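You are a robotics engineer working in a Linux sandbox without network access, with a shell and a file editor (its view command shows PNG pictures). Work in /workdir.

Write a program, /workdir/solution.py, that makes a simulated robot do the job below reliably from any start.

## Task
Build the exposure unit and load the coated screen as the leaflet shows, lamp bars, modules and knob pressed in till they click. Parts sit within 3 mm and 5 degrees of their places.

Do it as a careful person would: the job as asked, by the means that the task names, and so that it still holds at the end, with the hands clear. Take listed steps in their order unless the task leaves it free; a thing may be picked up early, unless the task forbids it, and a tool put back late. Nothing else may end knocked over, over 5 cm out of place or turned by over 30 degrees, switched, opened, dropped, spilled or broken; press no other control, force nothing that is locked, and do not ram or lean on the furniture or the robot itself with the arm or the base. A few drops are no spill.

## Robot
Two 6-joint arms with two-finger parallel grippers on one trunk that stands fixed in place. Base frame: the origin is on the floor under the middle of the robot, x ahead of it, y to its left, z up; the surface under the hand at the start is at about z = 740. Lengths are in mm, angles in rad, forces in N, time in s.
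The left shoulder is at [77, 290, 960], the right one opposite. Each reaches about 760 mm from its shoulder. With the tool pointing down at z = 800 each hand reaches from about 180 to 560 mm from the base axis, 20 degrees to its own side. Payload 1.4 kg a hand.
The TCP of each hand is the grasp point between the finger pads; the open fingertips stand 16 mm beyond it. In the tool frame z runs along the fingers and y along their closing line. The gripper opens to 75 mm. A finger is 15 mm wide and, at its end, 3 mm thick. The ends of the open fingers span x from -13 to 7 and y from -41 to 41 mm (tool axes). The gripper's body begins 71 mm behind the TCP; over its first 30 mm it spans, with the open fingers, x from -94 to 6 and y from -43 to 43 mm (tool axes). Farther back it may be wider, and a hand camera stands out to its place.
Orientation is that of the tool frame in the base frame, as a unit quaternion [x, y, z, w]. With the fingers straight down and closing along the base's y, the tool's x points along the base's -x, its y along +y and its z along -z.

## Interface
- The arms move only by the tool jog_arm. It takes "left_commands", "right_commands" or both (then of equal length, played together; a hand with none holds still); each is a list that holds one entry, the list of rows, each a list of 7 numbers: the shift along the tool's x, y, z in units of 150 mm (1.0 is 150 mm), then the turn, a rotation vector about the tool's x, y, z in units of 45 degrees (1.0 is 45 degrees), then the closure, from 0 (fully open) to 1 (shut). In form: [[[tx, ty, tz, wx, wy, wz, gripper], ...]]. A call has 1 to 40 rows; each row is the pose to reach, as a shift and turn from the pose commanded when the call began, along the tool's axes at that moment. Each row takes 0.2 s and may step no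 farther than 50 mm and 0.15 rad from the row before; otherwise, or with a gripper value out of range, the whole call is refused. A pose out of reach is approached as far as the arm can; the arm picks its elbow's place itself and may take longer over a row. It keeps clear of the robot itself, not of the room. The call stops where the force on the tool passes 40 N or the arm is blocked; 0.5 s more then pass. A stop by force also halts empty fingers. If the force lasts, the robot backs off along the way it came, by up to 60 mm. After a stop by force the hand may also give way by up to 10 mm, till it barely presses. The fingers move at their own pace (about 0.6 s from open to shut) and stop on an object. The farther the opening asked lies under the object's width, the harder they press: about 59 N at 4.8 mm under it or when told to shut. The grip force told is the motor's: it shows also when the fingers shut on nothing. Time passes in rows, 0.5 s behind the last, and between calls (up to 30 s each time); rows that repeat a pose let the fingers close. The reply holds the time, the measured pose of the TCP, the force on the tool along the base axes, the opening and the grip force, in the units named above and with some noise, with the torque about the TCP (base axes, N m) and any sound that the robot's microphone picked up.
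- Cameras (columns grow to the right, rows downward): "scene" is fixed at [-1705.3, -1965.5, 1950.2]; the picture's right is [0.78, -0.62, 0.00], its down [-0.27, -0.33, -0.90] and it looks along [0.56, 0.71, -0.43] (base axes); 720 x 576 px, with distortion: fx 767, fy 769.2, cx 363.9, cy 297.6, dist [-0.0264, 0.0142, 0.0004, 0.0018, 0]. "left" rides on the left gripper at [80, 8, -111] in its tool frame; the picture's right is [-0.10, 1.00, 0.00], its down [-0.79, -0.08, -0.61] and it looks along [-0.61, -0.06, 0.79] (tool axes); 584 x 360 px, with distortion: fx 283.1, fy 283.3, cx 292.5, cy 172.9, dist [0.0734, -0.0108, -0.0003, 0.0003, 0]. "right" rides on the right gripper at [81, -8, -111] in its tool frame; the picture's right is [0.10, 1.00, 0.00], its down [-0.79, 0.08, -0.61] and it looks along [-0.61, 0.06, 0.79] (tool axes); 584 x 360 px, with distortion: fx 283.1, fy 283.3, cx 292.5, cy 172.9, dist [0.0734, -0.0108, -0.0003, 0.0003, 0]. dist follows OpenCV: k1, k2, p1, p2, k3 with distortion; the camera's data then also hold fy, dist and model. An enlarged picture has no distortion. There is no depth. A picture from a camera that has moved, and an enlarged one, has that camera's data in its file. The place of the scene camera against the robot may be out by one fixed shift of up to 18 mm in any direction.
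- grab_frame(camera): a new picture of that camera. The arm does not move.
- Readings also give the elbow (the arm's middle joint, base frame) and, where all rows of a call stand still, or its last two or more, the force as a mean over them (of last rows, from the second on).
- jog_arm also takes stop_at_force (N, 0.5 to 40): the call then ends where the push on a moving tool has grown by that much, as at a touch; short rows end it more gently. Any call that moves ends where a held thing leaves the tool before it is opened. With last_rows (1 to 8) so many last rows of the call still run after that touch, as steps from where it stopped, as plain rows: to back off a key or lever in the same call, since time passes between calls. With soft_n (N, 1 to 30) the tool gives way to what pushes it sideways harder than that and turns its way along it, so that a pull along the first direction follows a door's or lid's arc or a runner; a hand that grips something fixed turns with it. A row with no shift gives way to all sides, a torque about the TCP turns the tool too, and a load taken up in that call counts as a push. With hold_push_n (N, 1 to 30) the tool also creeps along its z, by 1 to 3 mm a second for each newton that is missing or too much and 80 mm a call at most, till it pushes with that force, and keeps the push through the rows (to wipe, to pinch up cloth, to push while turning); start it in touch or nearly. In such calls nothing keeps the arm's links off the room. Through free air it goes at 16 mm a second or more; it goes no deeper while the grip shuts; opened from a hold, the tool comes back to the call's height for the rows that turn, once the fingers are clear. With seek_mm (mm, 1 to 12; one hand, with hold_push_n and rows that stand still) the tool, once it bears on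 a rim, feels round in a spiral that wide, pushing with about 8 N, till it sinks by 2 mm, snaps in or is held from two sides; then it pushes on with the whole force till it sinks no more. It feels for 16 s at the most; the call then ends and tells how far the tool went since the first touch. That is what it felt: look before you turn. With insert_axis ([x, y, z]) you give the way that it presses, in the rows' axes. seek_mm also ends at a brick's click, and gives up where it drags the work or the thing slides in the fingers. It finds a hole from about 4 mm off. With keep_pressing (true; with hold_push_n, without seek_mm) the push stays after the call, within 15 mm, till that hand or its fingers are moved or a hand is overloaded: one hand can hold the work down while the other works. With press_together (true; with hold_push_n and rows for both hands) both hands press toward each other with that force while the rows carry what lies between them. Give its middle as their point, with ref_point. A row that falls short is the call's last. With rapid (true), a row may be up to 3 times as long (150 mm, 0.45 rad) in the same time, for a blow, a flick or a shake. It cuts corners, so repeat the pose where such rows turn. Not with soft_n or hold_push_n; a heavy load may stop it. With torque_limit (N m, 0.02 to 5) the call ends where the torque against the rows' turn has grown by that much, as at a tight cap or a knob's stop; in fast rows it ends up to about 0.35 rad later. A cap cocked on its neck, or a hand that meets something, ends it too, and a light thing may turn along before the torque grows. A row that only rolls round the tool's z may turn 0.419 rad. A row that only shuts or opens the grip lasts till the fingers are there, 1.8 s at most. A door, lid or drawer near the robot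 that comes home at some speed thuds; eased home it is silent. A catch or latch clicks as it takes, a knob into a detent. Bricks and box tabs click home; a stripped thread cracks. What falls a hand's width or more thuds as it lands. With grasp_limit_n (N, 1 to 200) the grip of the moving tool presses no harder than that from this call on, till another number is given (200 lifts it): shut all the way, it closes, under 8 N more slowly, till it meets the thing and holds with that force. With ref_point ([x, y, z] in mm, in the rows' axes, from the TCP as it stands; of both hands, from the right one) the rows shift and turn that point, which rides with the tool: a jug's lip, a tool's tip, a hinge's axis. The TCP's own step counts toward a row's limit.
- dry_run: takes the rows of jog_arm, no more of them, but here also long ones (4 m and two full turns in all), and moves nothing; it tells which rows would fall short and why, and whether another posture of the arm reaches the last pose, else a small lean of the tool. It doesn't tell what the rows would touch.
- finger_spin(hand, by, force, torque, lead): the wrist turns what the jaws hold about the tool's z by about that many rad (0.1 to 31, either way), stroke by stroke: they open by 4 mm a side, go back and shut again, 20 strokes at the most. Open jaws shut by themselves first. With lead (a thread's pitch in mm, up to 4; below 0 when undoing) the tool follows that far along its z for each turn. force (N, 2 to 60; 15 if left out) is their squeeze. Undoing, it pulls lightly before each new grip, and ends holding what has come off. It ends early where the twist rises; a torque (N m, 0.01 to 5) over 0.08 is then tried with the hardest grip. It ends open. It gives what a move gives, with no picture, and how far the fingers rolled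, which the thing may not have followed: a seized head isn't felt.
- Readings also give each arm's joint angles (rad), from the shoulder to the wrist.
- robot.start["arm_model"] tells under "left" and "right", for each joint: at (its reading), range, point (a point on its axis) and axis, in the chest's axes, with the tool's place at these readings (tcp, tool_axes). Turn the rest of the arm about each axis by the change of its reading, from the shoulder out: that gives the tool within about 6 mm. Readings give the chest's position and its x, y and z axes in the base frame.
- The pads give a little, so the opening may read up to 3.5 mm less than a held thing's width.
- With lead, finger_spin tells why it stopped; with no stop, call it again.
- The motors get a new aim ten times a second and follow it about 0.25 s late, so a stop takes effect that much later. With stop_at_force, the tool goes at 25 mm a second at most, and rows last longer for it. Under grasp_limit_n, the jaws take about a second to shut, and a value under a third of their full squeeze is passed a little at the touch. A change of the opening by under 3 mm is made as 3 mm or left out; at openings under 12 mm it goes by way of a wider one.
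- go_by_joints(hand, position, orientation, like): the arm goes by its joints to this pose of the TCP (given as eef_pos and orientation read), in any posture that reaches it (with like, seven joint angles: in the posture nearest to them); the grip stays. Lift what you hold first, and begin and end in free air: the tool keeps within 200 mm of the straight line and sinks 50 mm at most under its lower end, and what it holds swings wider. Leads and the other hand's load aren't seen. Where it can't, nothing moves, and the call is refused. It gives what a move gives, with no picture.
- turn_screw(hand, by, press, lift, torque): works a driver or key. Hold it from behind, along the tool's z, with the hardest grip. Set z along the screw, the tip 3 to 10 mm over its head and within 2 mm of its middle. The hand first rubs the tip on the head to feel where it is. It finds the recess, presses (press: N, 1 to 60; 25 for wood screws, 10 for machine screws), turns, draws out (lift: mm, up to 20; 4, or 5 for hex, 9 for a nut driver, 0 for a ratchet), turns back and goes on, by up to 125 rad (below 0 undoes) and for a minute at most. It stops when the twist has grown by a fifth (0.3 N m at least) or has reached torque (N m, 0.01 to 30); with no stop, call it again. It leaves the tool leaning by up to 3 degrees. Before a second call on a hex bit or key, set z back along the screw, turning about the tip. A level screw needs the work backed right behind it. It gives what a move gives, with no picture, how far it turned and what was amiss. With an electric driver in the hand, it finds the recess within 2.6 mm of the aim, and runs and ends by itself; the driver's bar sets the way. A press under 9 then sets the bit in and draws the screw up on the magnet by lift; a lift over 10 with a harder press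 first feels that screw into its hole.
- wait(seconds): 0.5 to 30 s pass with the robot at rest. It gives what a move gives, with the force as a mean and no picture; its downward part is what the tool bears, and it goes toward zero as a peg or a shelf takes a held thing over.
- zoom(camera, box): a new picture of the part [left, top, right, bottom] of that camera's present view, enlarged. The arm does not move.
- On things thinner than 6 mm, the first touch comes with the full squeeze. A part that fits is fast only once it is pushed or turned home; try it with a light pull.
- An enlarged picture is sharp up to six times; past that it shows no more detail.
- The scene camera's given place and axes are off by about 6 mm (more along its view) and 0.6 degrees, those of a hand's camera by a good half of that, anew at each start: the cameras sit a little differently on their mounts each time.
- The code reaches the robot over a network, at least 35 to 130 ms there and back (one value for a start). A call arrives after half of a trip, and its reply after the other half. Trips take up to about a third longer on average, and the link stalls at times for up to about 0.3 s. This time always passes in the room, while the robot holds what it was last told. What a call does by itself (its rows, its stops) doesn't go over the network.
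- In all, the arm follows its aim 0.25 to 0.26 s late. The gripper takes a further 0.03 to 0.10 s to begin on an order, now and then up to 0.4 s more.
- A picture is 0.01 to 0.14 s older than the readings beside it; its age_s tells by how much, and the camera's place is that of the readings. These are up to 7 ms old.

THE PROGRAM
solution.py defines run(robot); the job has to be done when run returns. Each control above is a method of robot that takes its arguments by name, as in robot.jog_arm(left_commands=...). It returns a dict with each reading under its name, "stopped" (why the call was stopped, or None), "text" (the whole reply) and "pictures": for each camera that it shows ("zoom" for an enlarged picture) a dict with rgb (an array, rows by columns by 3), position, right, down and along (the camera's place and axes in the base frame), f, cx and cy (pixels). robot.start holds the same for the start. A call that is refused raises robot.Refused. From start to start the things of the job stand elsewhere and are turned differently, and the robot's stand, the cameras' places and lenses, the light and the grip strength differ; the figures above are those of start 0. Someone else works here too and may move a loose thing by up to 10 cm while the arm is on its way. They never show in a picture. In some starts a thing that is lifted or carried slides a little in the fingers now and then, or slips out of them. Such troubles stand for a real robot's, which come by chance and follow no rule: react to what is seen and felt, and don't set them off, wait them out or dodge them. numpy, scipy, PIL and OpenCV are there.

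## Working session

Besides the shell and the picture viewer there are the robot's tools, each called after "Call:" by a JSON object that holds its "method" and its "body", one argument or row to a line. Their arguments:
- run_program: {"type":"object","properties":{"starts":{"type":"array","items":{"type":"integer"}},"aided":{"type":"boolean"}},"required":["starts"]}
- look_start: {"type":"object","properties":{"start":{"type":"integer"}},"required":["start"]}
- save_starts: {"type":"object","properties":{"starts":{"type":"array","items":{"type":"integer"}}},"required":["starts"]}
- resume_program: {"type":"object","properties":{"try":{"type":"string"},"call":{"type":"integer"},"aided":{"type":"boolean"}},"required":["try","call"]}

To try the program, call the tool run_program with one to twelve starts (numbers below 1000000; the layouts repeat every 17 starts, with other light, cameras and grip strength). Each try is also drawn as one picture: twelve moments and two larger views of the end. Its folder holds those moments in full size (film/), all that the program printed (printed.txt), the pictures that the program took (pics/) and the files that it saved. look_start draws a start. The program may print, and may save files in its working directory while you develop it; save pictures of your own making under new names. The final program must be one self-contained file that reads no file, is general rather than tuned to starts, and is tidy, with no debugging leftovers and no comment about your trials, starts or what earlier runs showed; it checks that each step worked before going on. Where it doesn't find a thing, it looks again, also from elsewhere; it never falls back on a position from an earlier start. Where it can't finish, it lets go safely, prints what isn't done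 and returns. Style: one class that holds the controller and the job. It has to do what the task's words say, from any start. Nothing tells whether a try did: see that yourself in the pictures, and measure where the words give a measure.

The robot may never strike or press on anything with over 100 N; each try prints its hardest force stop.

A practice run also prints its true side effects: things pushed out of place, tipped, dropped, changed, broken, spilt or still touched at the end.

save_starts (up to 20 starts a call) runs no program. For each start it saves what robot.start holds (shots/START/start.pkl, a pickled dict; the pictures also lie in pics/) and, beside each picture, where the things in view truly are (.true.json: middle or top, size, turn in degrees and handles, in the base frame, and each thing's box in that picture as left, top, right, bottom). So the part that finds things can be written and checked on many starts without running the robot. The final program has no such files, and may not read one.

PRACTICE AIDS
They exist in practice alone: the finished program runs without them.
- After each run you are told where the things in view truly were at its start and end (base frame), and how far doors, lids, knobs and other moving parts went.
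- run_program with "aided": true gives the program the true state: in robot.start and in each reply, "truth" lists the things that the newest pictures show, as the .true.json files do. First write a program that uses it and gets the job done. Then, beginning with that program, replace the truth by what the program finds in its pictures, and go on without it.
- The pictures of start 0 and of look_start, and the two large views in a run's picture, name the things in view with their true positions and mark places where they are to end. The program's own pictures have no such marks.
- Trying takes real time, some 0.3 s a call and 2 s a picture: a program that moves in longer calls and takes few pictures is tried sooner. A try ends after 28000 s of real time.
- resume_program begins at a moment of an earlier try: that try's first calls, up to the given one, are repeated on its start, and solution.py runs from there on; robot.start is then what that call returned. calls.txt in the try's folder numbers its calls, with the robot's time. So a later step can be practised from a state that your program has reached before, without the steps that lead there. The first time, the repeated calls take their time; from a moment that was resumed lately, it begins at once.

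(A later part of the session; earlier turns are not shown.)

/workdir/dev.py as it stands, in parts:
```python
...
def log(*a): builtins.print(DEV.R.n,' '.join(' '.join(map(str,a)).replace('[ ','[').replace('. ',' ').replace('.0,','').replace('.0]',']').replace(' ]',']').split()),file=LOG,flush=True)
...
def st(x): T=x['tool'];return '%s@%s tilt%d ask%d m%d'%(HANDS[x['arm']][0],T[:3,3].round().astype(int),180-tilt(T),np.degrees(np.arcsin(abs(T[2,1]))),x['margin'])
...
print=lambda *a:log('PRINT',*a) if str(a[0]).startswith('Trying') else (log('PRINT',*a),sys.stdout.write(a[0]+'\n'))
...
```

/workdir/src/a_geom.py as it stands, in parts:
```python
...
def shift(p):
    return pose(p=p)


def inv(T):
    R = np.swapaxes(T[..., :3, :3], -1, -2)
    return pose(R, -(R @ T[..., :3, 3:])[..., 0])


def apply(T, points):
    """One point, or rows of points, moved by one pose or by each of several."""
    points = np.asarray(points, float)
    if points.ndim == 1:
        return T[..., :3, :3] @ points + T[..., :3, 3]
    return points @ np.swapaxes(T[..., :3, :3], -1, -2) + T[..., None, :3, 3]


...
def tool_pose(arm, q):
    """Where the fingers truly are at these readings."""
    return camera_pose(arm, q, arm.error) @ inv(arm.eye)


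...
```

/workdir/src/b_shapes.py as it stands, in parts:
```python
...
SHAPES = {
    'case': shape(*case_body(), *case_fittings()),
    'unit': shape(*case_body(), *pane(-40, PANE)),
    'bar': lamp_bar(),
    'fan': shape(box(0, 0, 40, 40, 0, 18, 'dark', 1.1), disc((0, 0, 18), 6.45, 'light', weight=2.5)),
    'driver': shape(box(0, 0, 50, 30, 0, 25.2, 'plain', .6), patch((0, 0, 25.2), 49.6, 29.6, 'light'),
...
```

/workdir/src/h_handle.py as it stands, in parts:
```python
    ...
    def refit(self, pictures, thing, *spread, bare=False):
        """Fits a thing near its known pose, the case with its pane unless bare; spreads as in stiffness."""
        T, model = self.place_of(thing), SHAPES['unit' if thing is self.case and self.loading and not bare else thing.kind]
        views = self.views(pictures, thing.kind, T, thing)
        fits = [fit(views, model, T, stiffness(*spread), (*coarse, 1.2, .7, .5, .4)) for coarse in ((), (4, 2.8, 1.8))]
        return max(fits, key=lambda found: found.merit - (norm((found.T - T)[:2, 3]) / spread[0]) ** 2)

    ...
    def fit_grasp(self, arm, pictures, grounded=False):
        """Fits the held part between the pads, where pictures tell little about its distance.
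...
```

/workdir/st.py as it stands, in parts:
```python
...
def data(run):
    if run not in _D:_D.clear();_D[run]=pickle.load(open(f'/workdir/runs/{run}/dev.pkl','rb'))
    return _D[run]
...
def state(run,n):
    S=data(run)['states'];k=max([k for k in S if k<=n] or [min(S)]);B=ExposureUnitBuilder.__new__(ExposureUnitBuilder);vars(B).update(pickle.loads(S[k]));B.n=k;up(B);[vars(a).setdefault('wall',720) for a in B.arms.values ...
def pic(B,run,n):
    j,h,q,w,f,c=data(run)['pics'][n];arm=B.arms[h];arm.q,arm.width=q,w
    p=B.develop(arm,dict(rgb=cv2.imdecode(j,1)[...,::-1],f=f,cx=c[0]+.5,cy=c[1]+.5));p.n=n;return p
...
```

View /workdir/m.png

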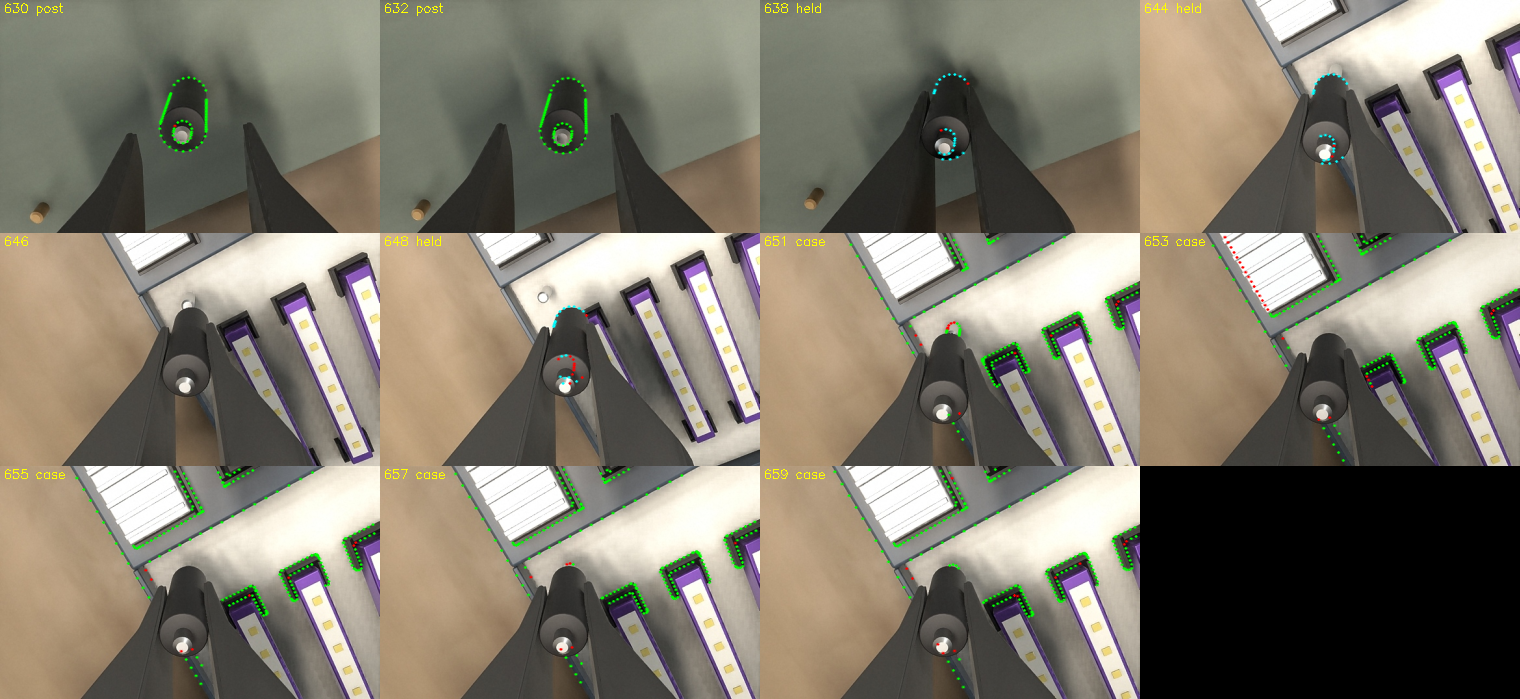

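```bash
cd /workdir && cat > t24.py <<'E'
import re,glob,numpy as np,sys
Zs=dict(bar=760,fan=775,driver=781,knob=776,switch=778,post=783,pane=813,screen=819,pad=843,weight=845)
out=[]
for f in sorted(glob.glob('runs/0[45]*_start*/log.txt')):
    if int(f[5:8])<44: continue
    kind=None;pend=None
    for l in open(f):
        m=re.match(r'(\d+) picked (\w+)',l)
        if m: kind=m[2];pend=None
        m=re.match(r'(\d+) grasp3 ([\d.]+) n(\d+) \[([^\]]*)\]',l)
        if m:
            d=np.array(m[4].split(),float)
            pend=(m[1],float(m[2]),d)
        m=re.match(r'(\d+) see [\d.]+ \[([^\]]*)\] true \[([^\]]*)\]',l)
        if m and pend:
            e=np.array(m[2].split(),float);t=np.array(m[3].split(),float)
            out.append((kind,f[5:-8],*pend,t[2]-Zs[kind]-e[2]));pend=None
from collections import Counter
print(Counter(o[0] for o in out))
for o in sorted(out,key=lambda o:o[0]):
    if np.abs(o[4][:3]).max()>1 or np.abs(o[4][3:]).max()>2: print(o[0],o[1],o[2],o[3],o[4],'err %.1f'%o[5])
E
python3 t24.py; sed -n '/^def fit(/,/^def /p' src/c_vision.py
```

```text
Counter({'pad': 22, 'bar': 19, 'pane': 16, 'fan': 13, 'screen': 9, 'driver': 8, 'weight': 4, 'switch': 4, 'post': 4})
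bar 045_start212 207 1.0 [ 1.   0.  14.9 -0.5 -2.6  0.1] err 1.5
bar 045_start226 258 0.98 [-0.6  0.3  2.8 -0.8 -1.9 -0.5] err 1.5
bar 045_start226 296 0.95 [-0.1  0.1 11.2  0.1 -0.2 -0.1] err 1.5
bar 047_start314 382 0.99 [-2.6 -0.4 -4.7  0.4  3.   0.2] err 0.4
bar 047_start315 307 0.97 [ 0.1 -0.1  1.2  0.1 -0.1 -0. ] err 0.8
bar 047_start321 361 1.0 [-0.1  0.   1.2  0.  -0.2  0.1] err -0.3
bar 050_start330 281 0.95 [-0.6  0.  -1.5  0.1  0.3 -0.2] err 1.9
bar 050_start330 423 0.87 [-0.8  0.1 -1.9  0.   0.2  0. ] err 2.0
bar 050_start342 363 0.86 [-1.1  0.  -4.1 -0.1  0.1 -0.2] err 1.8
bar 053_start430 340 0.93 [-1.3  0.1  3.9 -0.6 -3.3  0. ] err 1.9
bar 053_start435 259 0.85 [ 0.1  0.1 -1.1  0.   0.1 -0.1] err 2.9
driver 045_start225 386 0.88 [-0.2 -0.   1.   0.1 -5.7  0.1] err -0.3
driver 045_start230 600 0.91 [-0.9  0.9  3.  -4.9 -2.1 -3. ] err 8.0
driver 045_start237 676 0.76 [-3.  -0.1 -1.9 -0.6 -1.1  0.2] err 0.1
driver 047_start315 557 0.92 [-0.3 -0.8  1.2 -4.  -3.6 -2.3] err 4.2
driver 047_start327 404 0.98 [ 1.6 -0.  -1.2  0.7 -0.5  0.2] err 0.9
driver 050_start342 526 0.98 [-1.9 -0.   0.3  0.5  0.5 -0.1] err 0.1
driver 053_start407 438 0.95 [-0.5 -0.2 -1.8  0.   0.2 -0.1] err 0.1
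fan 045_start218 609 0.73 [-0.8  0.2  6.1  0.  -0.  -0. ] err 6.9
fan 045_start220 539 0.85 [-0.5  0.1  3.6 -0.  -0.  -0. ] err 3.7
fan 047_start314 445 0.9 [-3.6  0.4  8.8 -0.1 -0.1  0.1] err 9.5
fan 047_start316 431 0.7 [-1.   0.  -1.8  0.  -0.2  0. ] err 0.5
fan 050_start331 438 0.87 [-3.   0.4  7.3  0.  -0.2  0. ] err 6.9
fan 050_start334 623 0.9 [ 0.  -0.1 -2.   0.  -0.3 -0. ] err 0.1
fan 050_start337 434 0.87 [ 0.4 -0.  -2.6  0.  -0.1  0. ] err -0.9
fan 050_start338 397 0.46 [-0. -0.  2.  0. -0. -0.] err -0.6
fan 050_start339 400 0.93 [-0.2  0.1  1.7 -0.  -0.1  0. ] err 1.8
fan 050_start345 481 0.88 [ 0.3 -0.  -1.9  0.  -0.1  0. ] err -0.5
fan 053_start175 456 0.8 [-0.4 -0.1  3.3  0.  -0.   0. ] err 3.1
fan 053_start416 380 0.9 [-3.1  0.4  7.5 -0.  -0.1  0.1] err 7.4
pad 045_start226 1024 0.98 [ 1.1 -1.  -0.2 -0.2  0.2 -2.5] err -1.7
pad 045_start227 1061 0.96 [-1.1 -0.4 -1.6  0.9 -0.7  0.3] err -1.9
pad 047_start323 880 0.99 [ 0.7 -0.2 -0.5 -1.3  1.8  2.9] err -2.6
pad 053_start175 1088 0.98 [ 0.4  0.  -1.6 -0.1  0.   0.2] err -1.7
pad 053_start413 976 0.98 [ 0.5  0.2 -0.6  1.2  1.7 -3.1] err -1.9
pane 045_start235 1115 0.98 [-1.1 -0.9  5.2 -0.6 -3.   0.1] err 3.1
pane 047_start323 767 0.94 [ 0.5 -0.1  3.6  0.5 -0.2  0. ] err 0.8
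pane 047_start327 722 0.98 [-0.5  0.1  2.2  0.1 -0.4 -0.6] err 0.1
pane 050_start333 801 0.98 [-0.3 -0.2  2.2  0.1  0.1  0.1] err 0.6
pane 050_start339 730 0.98 [-0.3 -0.5  4.  -1.6 -1.2  0. ] err 0.7
pane 050_start341 792 0.67 [-3.7 -0.4 10.4  0.1 -1.6  0. ] err -3.4
pane 050_start341 818 0.93 [ 4.   0.7 -2.3  3.7  0.1 -0.4] err 0.7
pane 050_start342 833 0.94 [-0.2 -0.   4.5  1.2 -0.5 -0.3] err 1.0
pane 050_start343 630 0.9 [ 3.3 -0.1  0.5 -0.3  0.3  0.1] err -0.4
pane 053_start431 980 0.93 [-0.9  0.1  4.4  1.9  0.1 -0.1] err 1.2
post 053_start416 648 0.72 [-2.4 -0.5  8.8  0.2 -0.2  0.1] err 10.6
post 053_start435 645 0.75 [-0.5  0.   3.4  0.1 -0.1  0. ] err 5.1
screen 045_start225 709 0.95 [ 0.1 -0.1 -0.3  0.5  3.5  0. ] err -0.5
screen 045_start235 1173 0.94 [ 0.5  0.1 -0.6  0.8 -2.8  0.1] err -1.2
screen 047_start314 802 0.97 [ 0.4 -0.1 -0.9  0.5  2.2 -0.1] err -1.7
screen 047_start316 926 0.98 [-0.  -0.4  0.2 -0.5  4.7 -0.2] err -0.4
screen 047_start327 783 0.92 [ 0.6  0.1 -1.7  1.  -2.8  0.2] err -1.4
screen 047_start327 974 0.98 [ 0.5  0.1 -1.   0.7 -3.3  0.1] err -0.7
screen 047_start328 972 0.98 [-0.1 -0.2  0.5 -0.1  2.7 -0. ] err -1.3
screen 053_start110 743 0.98 [ 0.1 -0.1 -0.3  0.4  2.2 -0.1] err -1.2
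screen 053_start175 925 0.95 [ 2.8 -0.1  0.4  0.2  0.   0.2] err -1.4
switch 045_start235 752 0.97 [-0.  -0.1 -1.4 -0.   0.   0. ] err -0.7
switch 047_start315 711 1.0 [-0.1 -0.3  1.1 -0.   0.   0. ] err 1.2
switch 047_start323 532 0.96 [ 0.  -0.1 -1.4 -0.  -0.   0. ] err -0.8
switch 050_start340 604 0.96 [-0.  -0.  -2.2 -0.  -0.1  0. ] err -1.9
weight 045_start226 1094 0.98 [-0.   0.   2.3  0.  -0.2 -0. ] err -1.8
weight 050_start342 1028 0.98 [-2.2 -0.1  8.   0.3 -8.   0. ] err -1.5
weight 053_start413 1050 0.99 [-0.   0.2 -1.6 -0.4  0.1  4. ] err -3.2
def fit(views, model, T, prior, blurs=(3, 2, 1.2, .7, .4), expected=None, slack=.01):
    """Pulls a model onto the edges in views: (picture, things that may hide it, T's frame in the camera's).

    prior is the information that holds T to expected, blurs are the shrinking capture ranges in mm, and slack
    is how far each camera may be from its given place."""
    expected = T if expected is None else expected
    result = Record(T=T, information=np.zeros((6, 6)), score=0.0, share=0.0, sought=0.0, merit=-1.0, matches=[])
    slips = np.zeros((len(views), 3))
    for blur in blurs:
        matches = []
        for (picture, hiders, A), slip in zip(views, slips):
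            scale = picture.focal / max(apply(A @ T, model.centre)[2], 100)
            width = max(blur * scale, 1.1)
            match = edge_candidates(picture, hiders, model, shift(slip) @ A @ T, int(2.5 * width) + 1)
            if match:
                match.picture, match.A, match.slip, match.width = picture, A, slip, width
                match.variance = (.2 + (.2 * scale) ** 2 + (width / 4) ** 2) * (1 + match.weight.sum() / 50)
                matches.append(match)
        if not matches:
            return result
        for _ in range(3):
            H, g = np.eye(6 + 2 * len(matches)) / slack ** 2, np.zeros(6 + 2 * len(matches))
            H[:6, :6], g[:6] = prior, prior @ difference(expected, T, model.centre)
            g[6:] = -np.concatenate([match.slip[:2] for match in matches]) / slack ** 2
            for k, match in enumerate(matches):
                rows, (own_H, own_g) = np.r_[:6, 6 + 2 * k, 7 + 2 * k], pull_of(match, T, model.centre)
                H[np.ix_(rows, rows)] += own_H
                g[rows] += own_g
            step = np.linalg.solve(H, g)
            T = nudged(T, step[:6], model.centre)
            for match, change in zip(matches, step[6:].reshape(-1, 2)):
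                match.slip[:2] += change
        sought = sum(match.weight.sum() for match in matches)
        result = Record(T=T, information=np.linalg.inv(np.linalg.inv(H)[:6, :6]), matches=matches,
                        score=sum(match.weight @ np.clip(match.crisp / .25, 0, 1) for match in matches) / sought,
                        merit=sum(match.weight @ match.crisp for match in matches) - .25 * sought, sought=sought,
                        share=sum(match.share for match in matches))
    return result


def coloured(image, colours):
```

```bash
cd /workdir && grep -l "fit_grasp" t*.py; cat st.py; f=$(grep -l "fit_grasp" t*.py | tail -1); cat $f; grep -n "fit_grasp" -A12 dev.py | head -50; ls runs | sed 's/_.*//' | uniq | tr '\n' ' '; ls runs/0{45,47,50,53}*/dev.pkl | wc -l
```

```text
"""load a dev state offline: B=state(run,call)"""
import glob,pickle,sys,types,numpy as np
G=globals();exec(compile(''.join(open(f).read() for f in sorted(glob.glob('/workdir/src/*.py'))),'all','exec'),G)
np.set_printoptions(precision=2,suppress=True,linewidth=170)
_D={}
def data(run):
    if run not in _D:_D.clear();_D[run]=pickle.load(open(f'/workdir/runs/{run}/dev.pkl','rb'))
    return _D[run]
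def up(B):
    vars(B).setdefault('loading',B.case.kind=='unit');B.case.kind='case';vars(B).setdefault('clicked',False)
def state(run,n):
    S=data(run)['states'];k=max([k for k in S if k<=n] or [min(S)]);B=ExposureUnitBuilder.__new__(ExposureUnitBuilder);vars(B).update(pickle.loads(S[k]));B.n=k;up(B);[vars(a).setdefault('wall',720) for a in B.arms.values()];return B
def pic(B,run,n):
    j,h,q,w,f,c=data(run)['pics'][n];arm=B.arms[h];arm.q,arm.width=q,w
    p=B.develop(arm,dict(rgb=cv2.imdecode(j,1)[...,::-1],f=f,cx=c[0]+.5,cy=c[1]+.5));p.n=n;return p
def tilt(T): return np.degrees(np.arccos(np.clip(T[2,2],-1,1)))
def pd(T,kind=None): return '%s y%.0f T%.0f'%((apply(T,SHAPES[kind].centre) if kind else T[:3,3]).round().astype(int),heading(T[:3,0]),tilt(T))
def sd(x): T=x['tool'];return '%s@%s t%d ask%d m%d'%(HANDS[x['arm']][0],T[:3,3].round().astype(int),180-tilt(T),np.degrees(np.arcsin(abs(T[2,1]))),x['margin'])
def pl(P): return 'none' if not np.isfinite(P.cost) else '%s %.1f %s -> %s %s'%(P.thing.kind,P.cost,sd(P.pick),sd(P.put),'' if P.seat is not None else 'STAGE')
def top(B,name='m.png'):
    h=B.surface();im=cv2.applyColorMap(np.clip((h-738)*3,0,255).astype(np.uint8),cv2.COLORMAP_TURBO)[40:340,130:770][::-1,::-1];return im
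63:hook('fit_grasp',None,mg)
64-hook('sight_seat',None,lambda s,g,arm,*a:(setattr(DEV,'goal',g),arm.held and log('see %.2f'%DEV.rs,*held(s,arm))))
65-hook('bear',None,lambda s,r,arm,F:log('bear %.0f'%F[2],*held(s,arm),'F',np.round(DEV.R.last[arm.name+'_ft_force']).astype(int),*[F[:2].round()]*int(norm(F[:2])>1)))
66-for n in('insert','set_down','find_again','travel'):hook(n,None if n=='travel' else functools.partial(lambda n,s,*a:log(n),n))
67-print=lambda *a:log('PRINT',*a) if str(a[0]).startswith('Trying') else (log('PRINT',*a),sys.stdout.write(a[0]+'\n'))
68-def dev_run(robot,job):
69-    R=DEV.R=Rec(robot);t=time.process_time();B=DEV.B=ExposureUnitBuilder.__new__(ExposureUnitBuilder)
70-    try:
71-        if 'RESUME' in globals():
72-            run_dir,n=RESUME;vars(B).update(pickle.loads(pickle.load(open(f'/workdir/runs/{run_dir}/dev.pkl','rb'))['states'][n]));B.robot=R;R.n=n;vars(B).setdefault('loading',B.case.kind=='unit');B.case.kind='case';vars(B).setdefault('clicked',False);[vars(a).setdefault('wall',720) for a in B.arms.values()]
73-        else:B.__init__(R)
74-        job(B)
75-    except Exception: traceback.print_exc(file=sys.stdout);traceback.print_exc(file=LOG)
002 003 004 005 006 007 008 009 010 011 012 013 014 015 016 017 018 019 020 021 022 023 024 025 026 027 028 029 030 031 032 033 034 035 036 037 038 039 040 041 042 043 044 045 046 047 048 049 050 051 052 053 47
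```

```bash
cd /workdir && cat > t25.py <<'E'
from st import *
import re,st
Zs=dict(bar=760,fan=775,driver=781,knob=776,switch=778,post=783,pane=813,screen=819,pad=843,weight=845)
orig=st.fit
for f in sorted(glob.glob('runs/0[45]*_start*/dev.pkl')):
    run=f[5:-8]
    if int(run[:3])<44 or int(run[-1])%2!=int(sys.argv[1]): continue
    kind=None;pend=None;ev=[];first=False
    for l in open(f[:-7]+'log.txt'):
        m=re.match(r'(\d+) picked (\w+)',l)
        if m: kind=m[2];pend=None;first=True
        m=re.match(r'(\d+) grasp3 ([\d.]+) n(\d+) \[([^\]]*)\]',l)
        if m and first: pend=(int(m[1]),np.array(m[4].split(),float))
        m=re.match(r'(\d+) see [\d.]+ \[([^\]]*)\] true \[([^\]]*)\]',l)
        if m:
            first=False
            if pend: ev.append((kind,*pend,float(m[3].split()[2])-Zs[kind]-float(m[2].split()[2])));pend=None
    for kind,n,d,err in ev:
        try:
            B=state(run,n);arm=[a for a in B.arms.values() if a.held][0]
            ns=[k for k in data(run)['pics'] if k<=n][-3:]
            ps=[pic(B,run,k) for k in ns];fits=[]
            def spy(*a,**k):
                r=orig(*a,**k);fits.append(r);return r
            st.fit=spy;g=B.fit_grasp(arm,ps);st.fit=orig
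            w=[r for r in fits if r.T is g]
            mv=norm(apply(g,SHAPES[kind].corners)-apply(arm.grasp,SHAPES[kind].corners),axis=1).max()
            dz=(g-arm.grasp)[2,3]
            if mv>1: print('%-6s %s %4d still %.2f/%.0f/%.0f win %.2f/%.0f/%.0f move %.1f dz %.1f | trueslide %.1f'%(kind,run,n,fits[0].score,fits[0].merit,fits[0].sought,w[0].score,w[0].merit,w[0].sought,mv,dz,d[2]-err),flush=True)
        except Exception as e: print('x',run,n,repr(e)[:60]);st.fit=orig
E
(python3 t25.py 0 > o0.txt & python3 t25.py 1 > o1.txt; wait); cat o0.txt o1.txt | sort
```

```text
x 045_start212 207 IndexError('list index out of range')
x 045_start212 302 IndexError('list index out of range')
x 045_start212 806 IndexError('list index out of range')
x 045_start218 1113 IndexError('list index out of range')
x 045_start221 1143 IndexError('list index out of range')
x 045_start225 386 IndexError('list index out of range')
x 045_start225 646 IndexError('list index out of range')
x 045_start225 709 IndexError('list index out of range')
x 045_start226 1024 IndexError('list index out of range')
x 045_start226 1094 IndexError('list index out of range')
x 045_start226 258 IndexError('list index out of range')
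x 045_start226 296 IndexError('list index out of range')
x 045_start227 1061 IndexError('list index out of range')
x 045_start229 744 IndexError('list index out of range')
x 045_start229 874 IndexError('list index out of range')
x 045_start230 600 IndexError('list index out of range')
x 045_start235 1115 IndexError('list index out of range')
x 045_start235 1393 IndexError('list index out of range')
x 045_start237 1171 IndexError('list index out of range')
x 047_start314 343 IndexError('list index out of range')
x 047_start314 802 IndexError('list index out of range')
x 047_start314 869 IndexError('list index out of range')
x 047_start315 1099 IndexError('list index out of range')
x 047_start315 307 IndexError('list index out of range')
x 047_start315 426 IndexError('list index out of range')
x 047_start315 557 IndexError('list index out of range')
x 047_start316 926 IndexError('list index out of range')
x 047_start318 346 IndexError('list index out of range')
x 047_start319 872 IndexError('list index out of range')
x 047_start322 820 IndexError('list index out of range')
x 047_start323 767 IndexError('list index out of range')
x 047_start323 880 IndexError('list index out of range')
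x 047_start327 1243 IndexError('list index out of range')
x 047_start327 722 IndexError('list index out of range')
x 047_start328 972 IndexError('list index out of range')
x 050_start331 865 IndexError('list index out of range')
x 050_start333 801 IndexError('list index out of range')
x 050_start334 356 IndexError('list index out of range')
x 050_start337 813 IndexError('list index out of range')
x 050_start338 229 IndexError('list index out of range')
x 050_start339 730 IndexError('list index out of range')
x 050_start340 943 IndexError('list index out of range')
x 050_start341 792 IndexError('list index out of range')
x 050_start341 924 IndexError('list index out of range')
x 050_start342 1028 IndexError('list index out of range')
x 050_start342 833 IndexError('list index out of range')
x 050_start343 630 IndexError('list index out of range')
x 053_start110 703 IndexError('list index out of range')
x 053_start110 743 IndexError('list index out of range')
x 053_start175 1088 IndexError('list index out of range')
x 053_start175 925 IndexError('list index out of range')
x 053_start404 760 IndexError('list index out of range')
x 053_start407 556 IndexError('list index out of range')
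x 053_start407 721 IndexError('list index out of range')
x 053_start407 830 IndexError('list index out of range')
x 053_start413 1050 IndexError('list index out of range')
x 053_start413 976 IndexError('list index out of range')
x 053_start416 648 IndexError('list index out of range')
x 053_start416 810 IndexError('list index out of range')
x 053_start430 340 IndexError('list index out of range')
x 053_start431 980 IndexError('list index out of range')
x 053_start435 645 IndexError('list index out of range')
x 053_start435 821 IndexError('list index out of range')
```

```bash
cd /workdir && sed -n 1,62p dev.py | cut -c1-260; grep -n " state" runs/053_start416/log.txt | awk '$1~/:6[0-9][0-9]/' | head
```

```text
# ---- dev only
import pickle,time,traceback,sys,os,functools
np.set_printoptions(precision=2,suppress=True,linewidth=170)
KIND={'exposure unit case':'case','lamp bar':'bar','cooling fan':'fan','lamp driver':'driver','timer knob':'knob','switch module':'switch','corner post':'post','framed glass pane':'pane','coated screen':'screen','pressure pad':'pad','ring weight':'weight'}
LOG=open('log.txt','w');DEV=Record(R=None,B=None,depth=0,shots=[],states={})
import builtins
def log(*a): builtins.print(DEV.R.n,' '.join(' '.join(map(str,a)).replace('[ ','[').replace('. ',' ').replace('.0,','').replace('.0]',']').replace(' ]',']').split()),file=LOG,flush=True)
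def tilt(T): return np.degrees(np.arccos(np.clip(T[2,2],-1,1)))
def pdesc(T,kind=None): return '%s y%.1f T%.1f'%((apply(T,SHAPES[kind].centre) if kind else T[:3,3]).round(1),heading(T[:3,0]),tilt(T))
def d6(A,B,p=(0,0,0)): return (difference(A,B,p)*[1,1,1,57.3,57.3,57.3]).round(1)
class Rec:
    def __init__(s,r): s.r=r;s.start=r.start;s.Refused=r.Refused;s.n=0;s.t=0;s.truth=[]
    def __getattr__(s,name):
        def f(**k):
            s.n+=1;r=getattr(s.r,name)(**k);s.t=r.get('time_s',s.t);s.truth=r.get('truth',s.truth)
            if name!='zoom':
                s.last=r;x=[l for l in r['text'].split('\n') if not l.startswith(('left','right','chest','time','stops so far'))]
                if x:log('   >>',x)
            elif 'heard' in r['text']:log('>>zoom',r['text'][-60:])
            return r
        return f
def truth(kind,p):
    t=min([t for t in DEV.R.truth if KIND.get(t['name'])==kind],key=lambda t:norm(p-t['centre']),default=None)
    return '' if t is None else 'true %s y%d T%d'%(t['centre'],t['yaw'],t['tilt'])
def shot(tag,f):
    for m in f.matches: DEV.shots.append((DEV.R.n,tag,m.picture.n,m.pixels.astype(np.float32),m.crisp.astype(np.float16)))
PICS={}
def hook(name,before=None,after=None):
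    f=getattr(ExposureUnitBuilder,name)
    def g(s,*a,**k):
        if before:before(s,*a,**k)
        DEV.depth+=1
        try:r=f(s,*a,**k)
        except Setback as e:
            if not getattr(e,'seen',0):log('SETBACK in',name,e);e.seen=1
            raise
        finally:DEV.depth-=1
        if after:after(s,r,*a,**k)
        return r
    setattr(ExposureUnitBuilder,name,g)
def st(x): T=x['tool'];return '%s@%s tilt%d ask%d m%d'%(HANDS[x['arm']][0],T[:3,3].round().astype(int),180-tilt(T),np.degrees(np.arcsin(abs(T[2,1]))),x['margin'])
def keep(s,*a,**k):
    if not any(arm.held for arm in s.arms.values()): DEV.states[DEV.R.n]=pickle.dumps({k:v for k,v in vars(s).items() if k!='robot'});log('-- state')
def snapped(s,p,*a,**k): p.n=DEV.R.n;PICS[p.n]=(cv2.imencode('.jpg',p.rgb[...,::-1],[1,97])[1],p.arm.name,p.q,p.width,p.focal,p.centre)
def held(s,arm): return (d6(s.place_of(arm.held),DEV.goal) if getattr(DEV,'goal',None) is not None else pdesc(s.place_of(arm.held)),truth(arm.held.kind,s.place_of(arm.held)[:3,3])) if arm.held else (tool_pose(arm,arm.q)[:3,3],)
hook('snap',None,snapped)
hook('fit_one',keep);hook('line_up',None,lambda s,*a:log('lined'));hook('shift_case',lambda s,g:(keep(s),log('move_case',pdesc(s.case.T),'->',pdesc(g))))
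hook('inspect',None,lambda s,f,kind,T:(log('inspect',kind,'%.2f'%f.score,pdesc(f.T,kind),truth(kind,f.T[:3,3])),shot('inspect '+kind,f)))
hook('find_case',None,lambda s,r:log('case',pdesc(s.case.T),truth('case',X)))
hook('choose',None,lambda s,P,*a:log('plan',P.thing.kind,'%.1f'%P.cost,st(P.pick),'->',st(P.put),'' if P.seat is not None else 'STAGE'))
hook('refit',None,lambda s,f,p,t,*a,**k:(setattr(DEV,'rs',f.score),((t is s.case or t.seat is not None) and f.score>.65 and abs(d6(f.T,s.place_of(t))).max()<3) or log('refit',t.kind,'%.2f n%d'%(f.score,f.sought),d6(f.T,s.place_of(t),SHAPES[t.kind].centre)),sho
def rel(kind,p):
    c=[t for t in DEV.R.truth if KIND.get(t['name'])=='case'];ts=[t for t in DEV.R.truth if KIND.get(t['name'])==kind]
    return min([((rz(-c[0]['yaw'])@np.subtract(t['centre'],c[0]['centre']))[:2]-p[:2]).round(1) for t in ts],key=norm) if c and ts else '?'
hook('check_seated',None,lambda s,r,t,seat:log('stack' if s.loading else 'check',*['%s %s true %s'%(o.kind,(o.seat-seat)[:2+(o is t),3].round(1),rel(o.kind,seat[:,3])) for o in s.seated('screen','pad','weight') or [t]],'%.2f'%DEV.rs))
hook('correct',lambda s,arm,m,p:arm.held or log('correct',(m*[1,1,1,57.3,57.3,57.3]).round(1)))
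hook('grip',lambda s,*a:setattr(DEV,'goal',None),lambda s,r,arm,t,*a:log('picked',t.kind,'w',arm.width,'sag',d6(tool_pose(arm,arm.q),tool_pose(arm,arm.aim))))
def mg(s,r,arm,ps,grounded=False):
    p=ps[-1];T=tool_pose(arm,p.q)@r;f=fit(s.views([p],arm.held.kind,T,arm.held),SHAPES[arm.held.kind],T,stiffness(*[.01]*6),(.4,));shot('held',f);d=d6(r,arm.grasp,apply(inv(arm.grasp),PADS))
    if grounded or abs(d).max()>.45 or f.score<.6 or len(ps)>1:log('grasp%d %.2f n%d'%(len(ps),f.score,f.sought),d)
286:627 -- state
305:667 -- state
313:694 -- state
```

```bash
cd /workdir && cat > t25.py <<'E'
from st import *
import re,st
Zs=dict(bar=760,fan=775,driver=781,knob=776,switch=778,post=783,pane=813,screen=819,pad=843,weight=845)
orig=st.fit
for f in sorted(glob.glob('runs/0[45]*_start*/dev.pkl')):
    run=f[5:-8]
    if int(run[:3])<44 or int(run[-1])%2!=int(sys.argv[1]): continue
    kind=None;pend=None;ev=[];first=False
    for l in open(f[:-7]+'log.txt'):
        m=re.match(r'(\d+) picked (\w+)',l)
        if m: kind=m[2];pend=None;first=True;n0=int(m[1])
        m=re.match(r'(\d+) grasp3 ([\d.]+) n(\d+) \[([^\]]*)\]',l)
        if m and first: pend=(n0,int(m[1]),np.array(m[4].split(),float))
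        m=re.match(r'(\d+) see [\d.]+ \[([^\]]*)\] true \[([^\]]*)\]',l)
        if m:
            first=False
            if pend: ev.append((kind,*pend,float(m[3].split()[2])-Zs[kind]-float(m[2].split()[2])));pend=None
    for kind,n0,n,d,err in ev:
        if kind in('pad','screen'):continue
        try:
            B=state(run,n0);ks=list(data(run)['pics']);pre=pic(B,run,[k for k in ks if k<n0][-1]);p0=pic(B,run,n0);arm=p0.arm;tool=tool_pose(arm,p0.q)
            t=min([t for t in B.things if t.kind==kind],key=lambda t:norm(apply(t.T,SHAPES[kind].centre)-tool[:3,3]))
            pre=pic(B,run,[k for k in ks if k<n0][-1]);fo=B.refit([pre],t,8,8,.7,.5,.5,.1 if kind in('post','knob','weight') else 6)
            if fo.score<.7:continue
            p0=pic(B,run,n0);arm.held,arm.grasp,t.seat=t,inv(tool)@fo.T,None
            off=apply(arm.grasp,SHAPES[kind].centre)[1]
            if kind!='pane':arm.grasp=shift(-off*Y)@arm.grasp
            arm.grasp=B.fit_grasp(arm,[p0],True)
            ps=[pic(B,run,k) for k in [k for k in ks if k<=n][-3:]];fits=[]
            def spy(*a,**k):
                r=orig(*a,**k);fits.append(r);return r
            st.fit=spy;g=B.fit_grasp(arm,ps);st.fit=orig
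            w=[r for r in fits if r.T is g] or fits
            mv=norm(apply(g,SHAPES[kind].corners)-apply(arm.grasp,SHAPES[kind].corners),axis=1).max()
            dz=(g-arm.grasp)[2,3]
            if mv>1: print('%-6s %s %4d still %.2f/%.0f/%.0f win %.2f/%.0f/%.0f move %.1f dz %.1f | trueslide %.1f'%(kind,run,n,fits[0].score,fits[0].merit,fits[0].sought,w[0].score,w[0].merit,w[0].sought,mv,dz,d[2]-err),flush=True)
        except Exception as e: print('x',run,n,repr(e)[:60]);st.fit=orig
E
(python3 t25.py 0 > o0.txt & python3 t25.py 1 > o1.txt; wait); cat o0.txt o1.txt | sort
```

```text
bar    045_start212  207 still 0.51/44/362 win 0.99/228/386 move 17.8 dz 15.0 | trueslide 13.4
bar    045_start226  258 still 0.93/115/335 win 0.98/155/344 move 2.0 dz 1.8 | trueslide 1.3
bar    045_start226  296 still 0.49/41/350 win 0.98/200/373 move 11.4 dz 11.2 | trueslide 9.7
bar    047_start314  343 still 0.89/136/335 win 0.93/164/341 move 1.4 dz 1.0 | trueslide -1.2
bar    047_start315  307 still 0.93/128/348 win 0.95/166/360 move 1.4 dz 1.3 | trueslide 0.4
bar    053_start430  340 still 0.82/117/349 win 0.93/185/357 move 4.2 dz 2.3 | trueslide 2.0
driver 045_start225  386 still 0.61/22/297 win 0.88/142/372 move 4.0 dz 0.7 | trueslide 1.3
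driver 045_start230  600 still 0.72/77/444 win 0.91/191/440 move 4.0 dz 1.3 | trueslide -5.0
driver 047_start315  557 still 0.81/112/450 win 0.93/183/417 move 6.1 dz 1.1 | trueslide -3.0
driver 047_start318  346 still 0.82/140/422 win 0.91/159/426 move 1.3 dz 1.3 | trueslide -0.4
pane   045_start225  646 still 0.95/66/135 win 0.95/66/135 move 2.4 dz 0.9 | trueslide -0.4
pane   045_start229  744 still 0.93/184/417 win 0.93/184/417 move 1.4 dz 0.7 | trueslide 0.8
pane   045_start235 1115 still 0.87/80/243 win 0.87/80/243 move 3.0 dz 1.3 | trueslide 2.1
pane   047_start323  767 still 0.91/140/393 win 0.95/174/396 move 5.1 dz 4.2 | trueslide 2.8
pane   047_start327  722 still 0.94/73/210 win 0.96/86/210 move 3.0 dz 2.2 | trueslide 2.1
pane   050_start333  801 still 0.96/100/246 win 0.96/121/267 move 3.0 dz 2.6 | trueslide 1.6
pane   050_start337  813 still 0.94/121/306 win 0.94/121/306 move 3.3 dz 1.5 | trueslide 0.4
pane   050_start339  730 still 0.70/54/399 win 0.97/200/417 move 10.6 dz 6.4 | trueslide 3.3
pane   050_start341  792 still 0.43/3/372 win 0.70/101/414 move 13.9 dz 10.7 | trueslide 13.8
pane   050_start342  833 still 0.79/94/405 win 0.94/204/417 move 8.4 dz 6.0 | trueslide 3.5
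pane   050_start343  630 still 0.87/72/228 win 0.92/84/213 move 3.4 dz 0.1 | trueslide 0.9
pane   053_start110  703 still 0.98/202/402 win 0.98/202/402 move 2.2 dz 1.0 | trueslide 0.5
pane   053_start407  721 still 0.97/224/435 win 0.97/224/435 move 1.4 dz 0.7 | trueslide 0.6
pane   053_start431  980 still 0.54/31/399 win 0.95/214/420 move 9.4 dz 6.7 | trueslide 3.2
post   053_start416  648 still 0.72/6/78 win 0.67/20/96 move 9.7 dz 9.3 | trueslide -1.8
post   053_start435  645 still 0.52/6/114 win 0.94/49/99 move 3.0 dz -0.4 | trueslide -1.7
weight 045_start226 1094 still 0.51/6/198 win 0.95/99/201 move 2.3 dz 2.3 | trueslide 4.1
weight 045_start235 1393 still 0.93/46/192 win 0.98/113/192 move 1.2 dz -0.0 | trueslide 0.8
weight 050_start342 1028 still 0.51/13/186 win 0.95/118/198 move 12.2 dz 7.6 | trueslide 9.5
weight 053_start413 1050 still 0.88/32/198 win 1.00/118/198 move 2.7 dz -1.6 | trueslide 1.6
```

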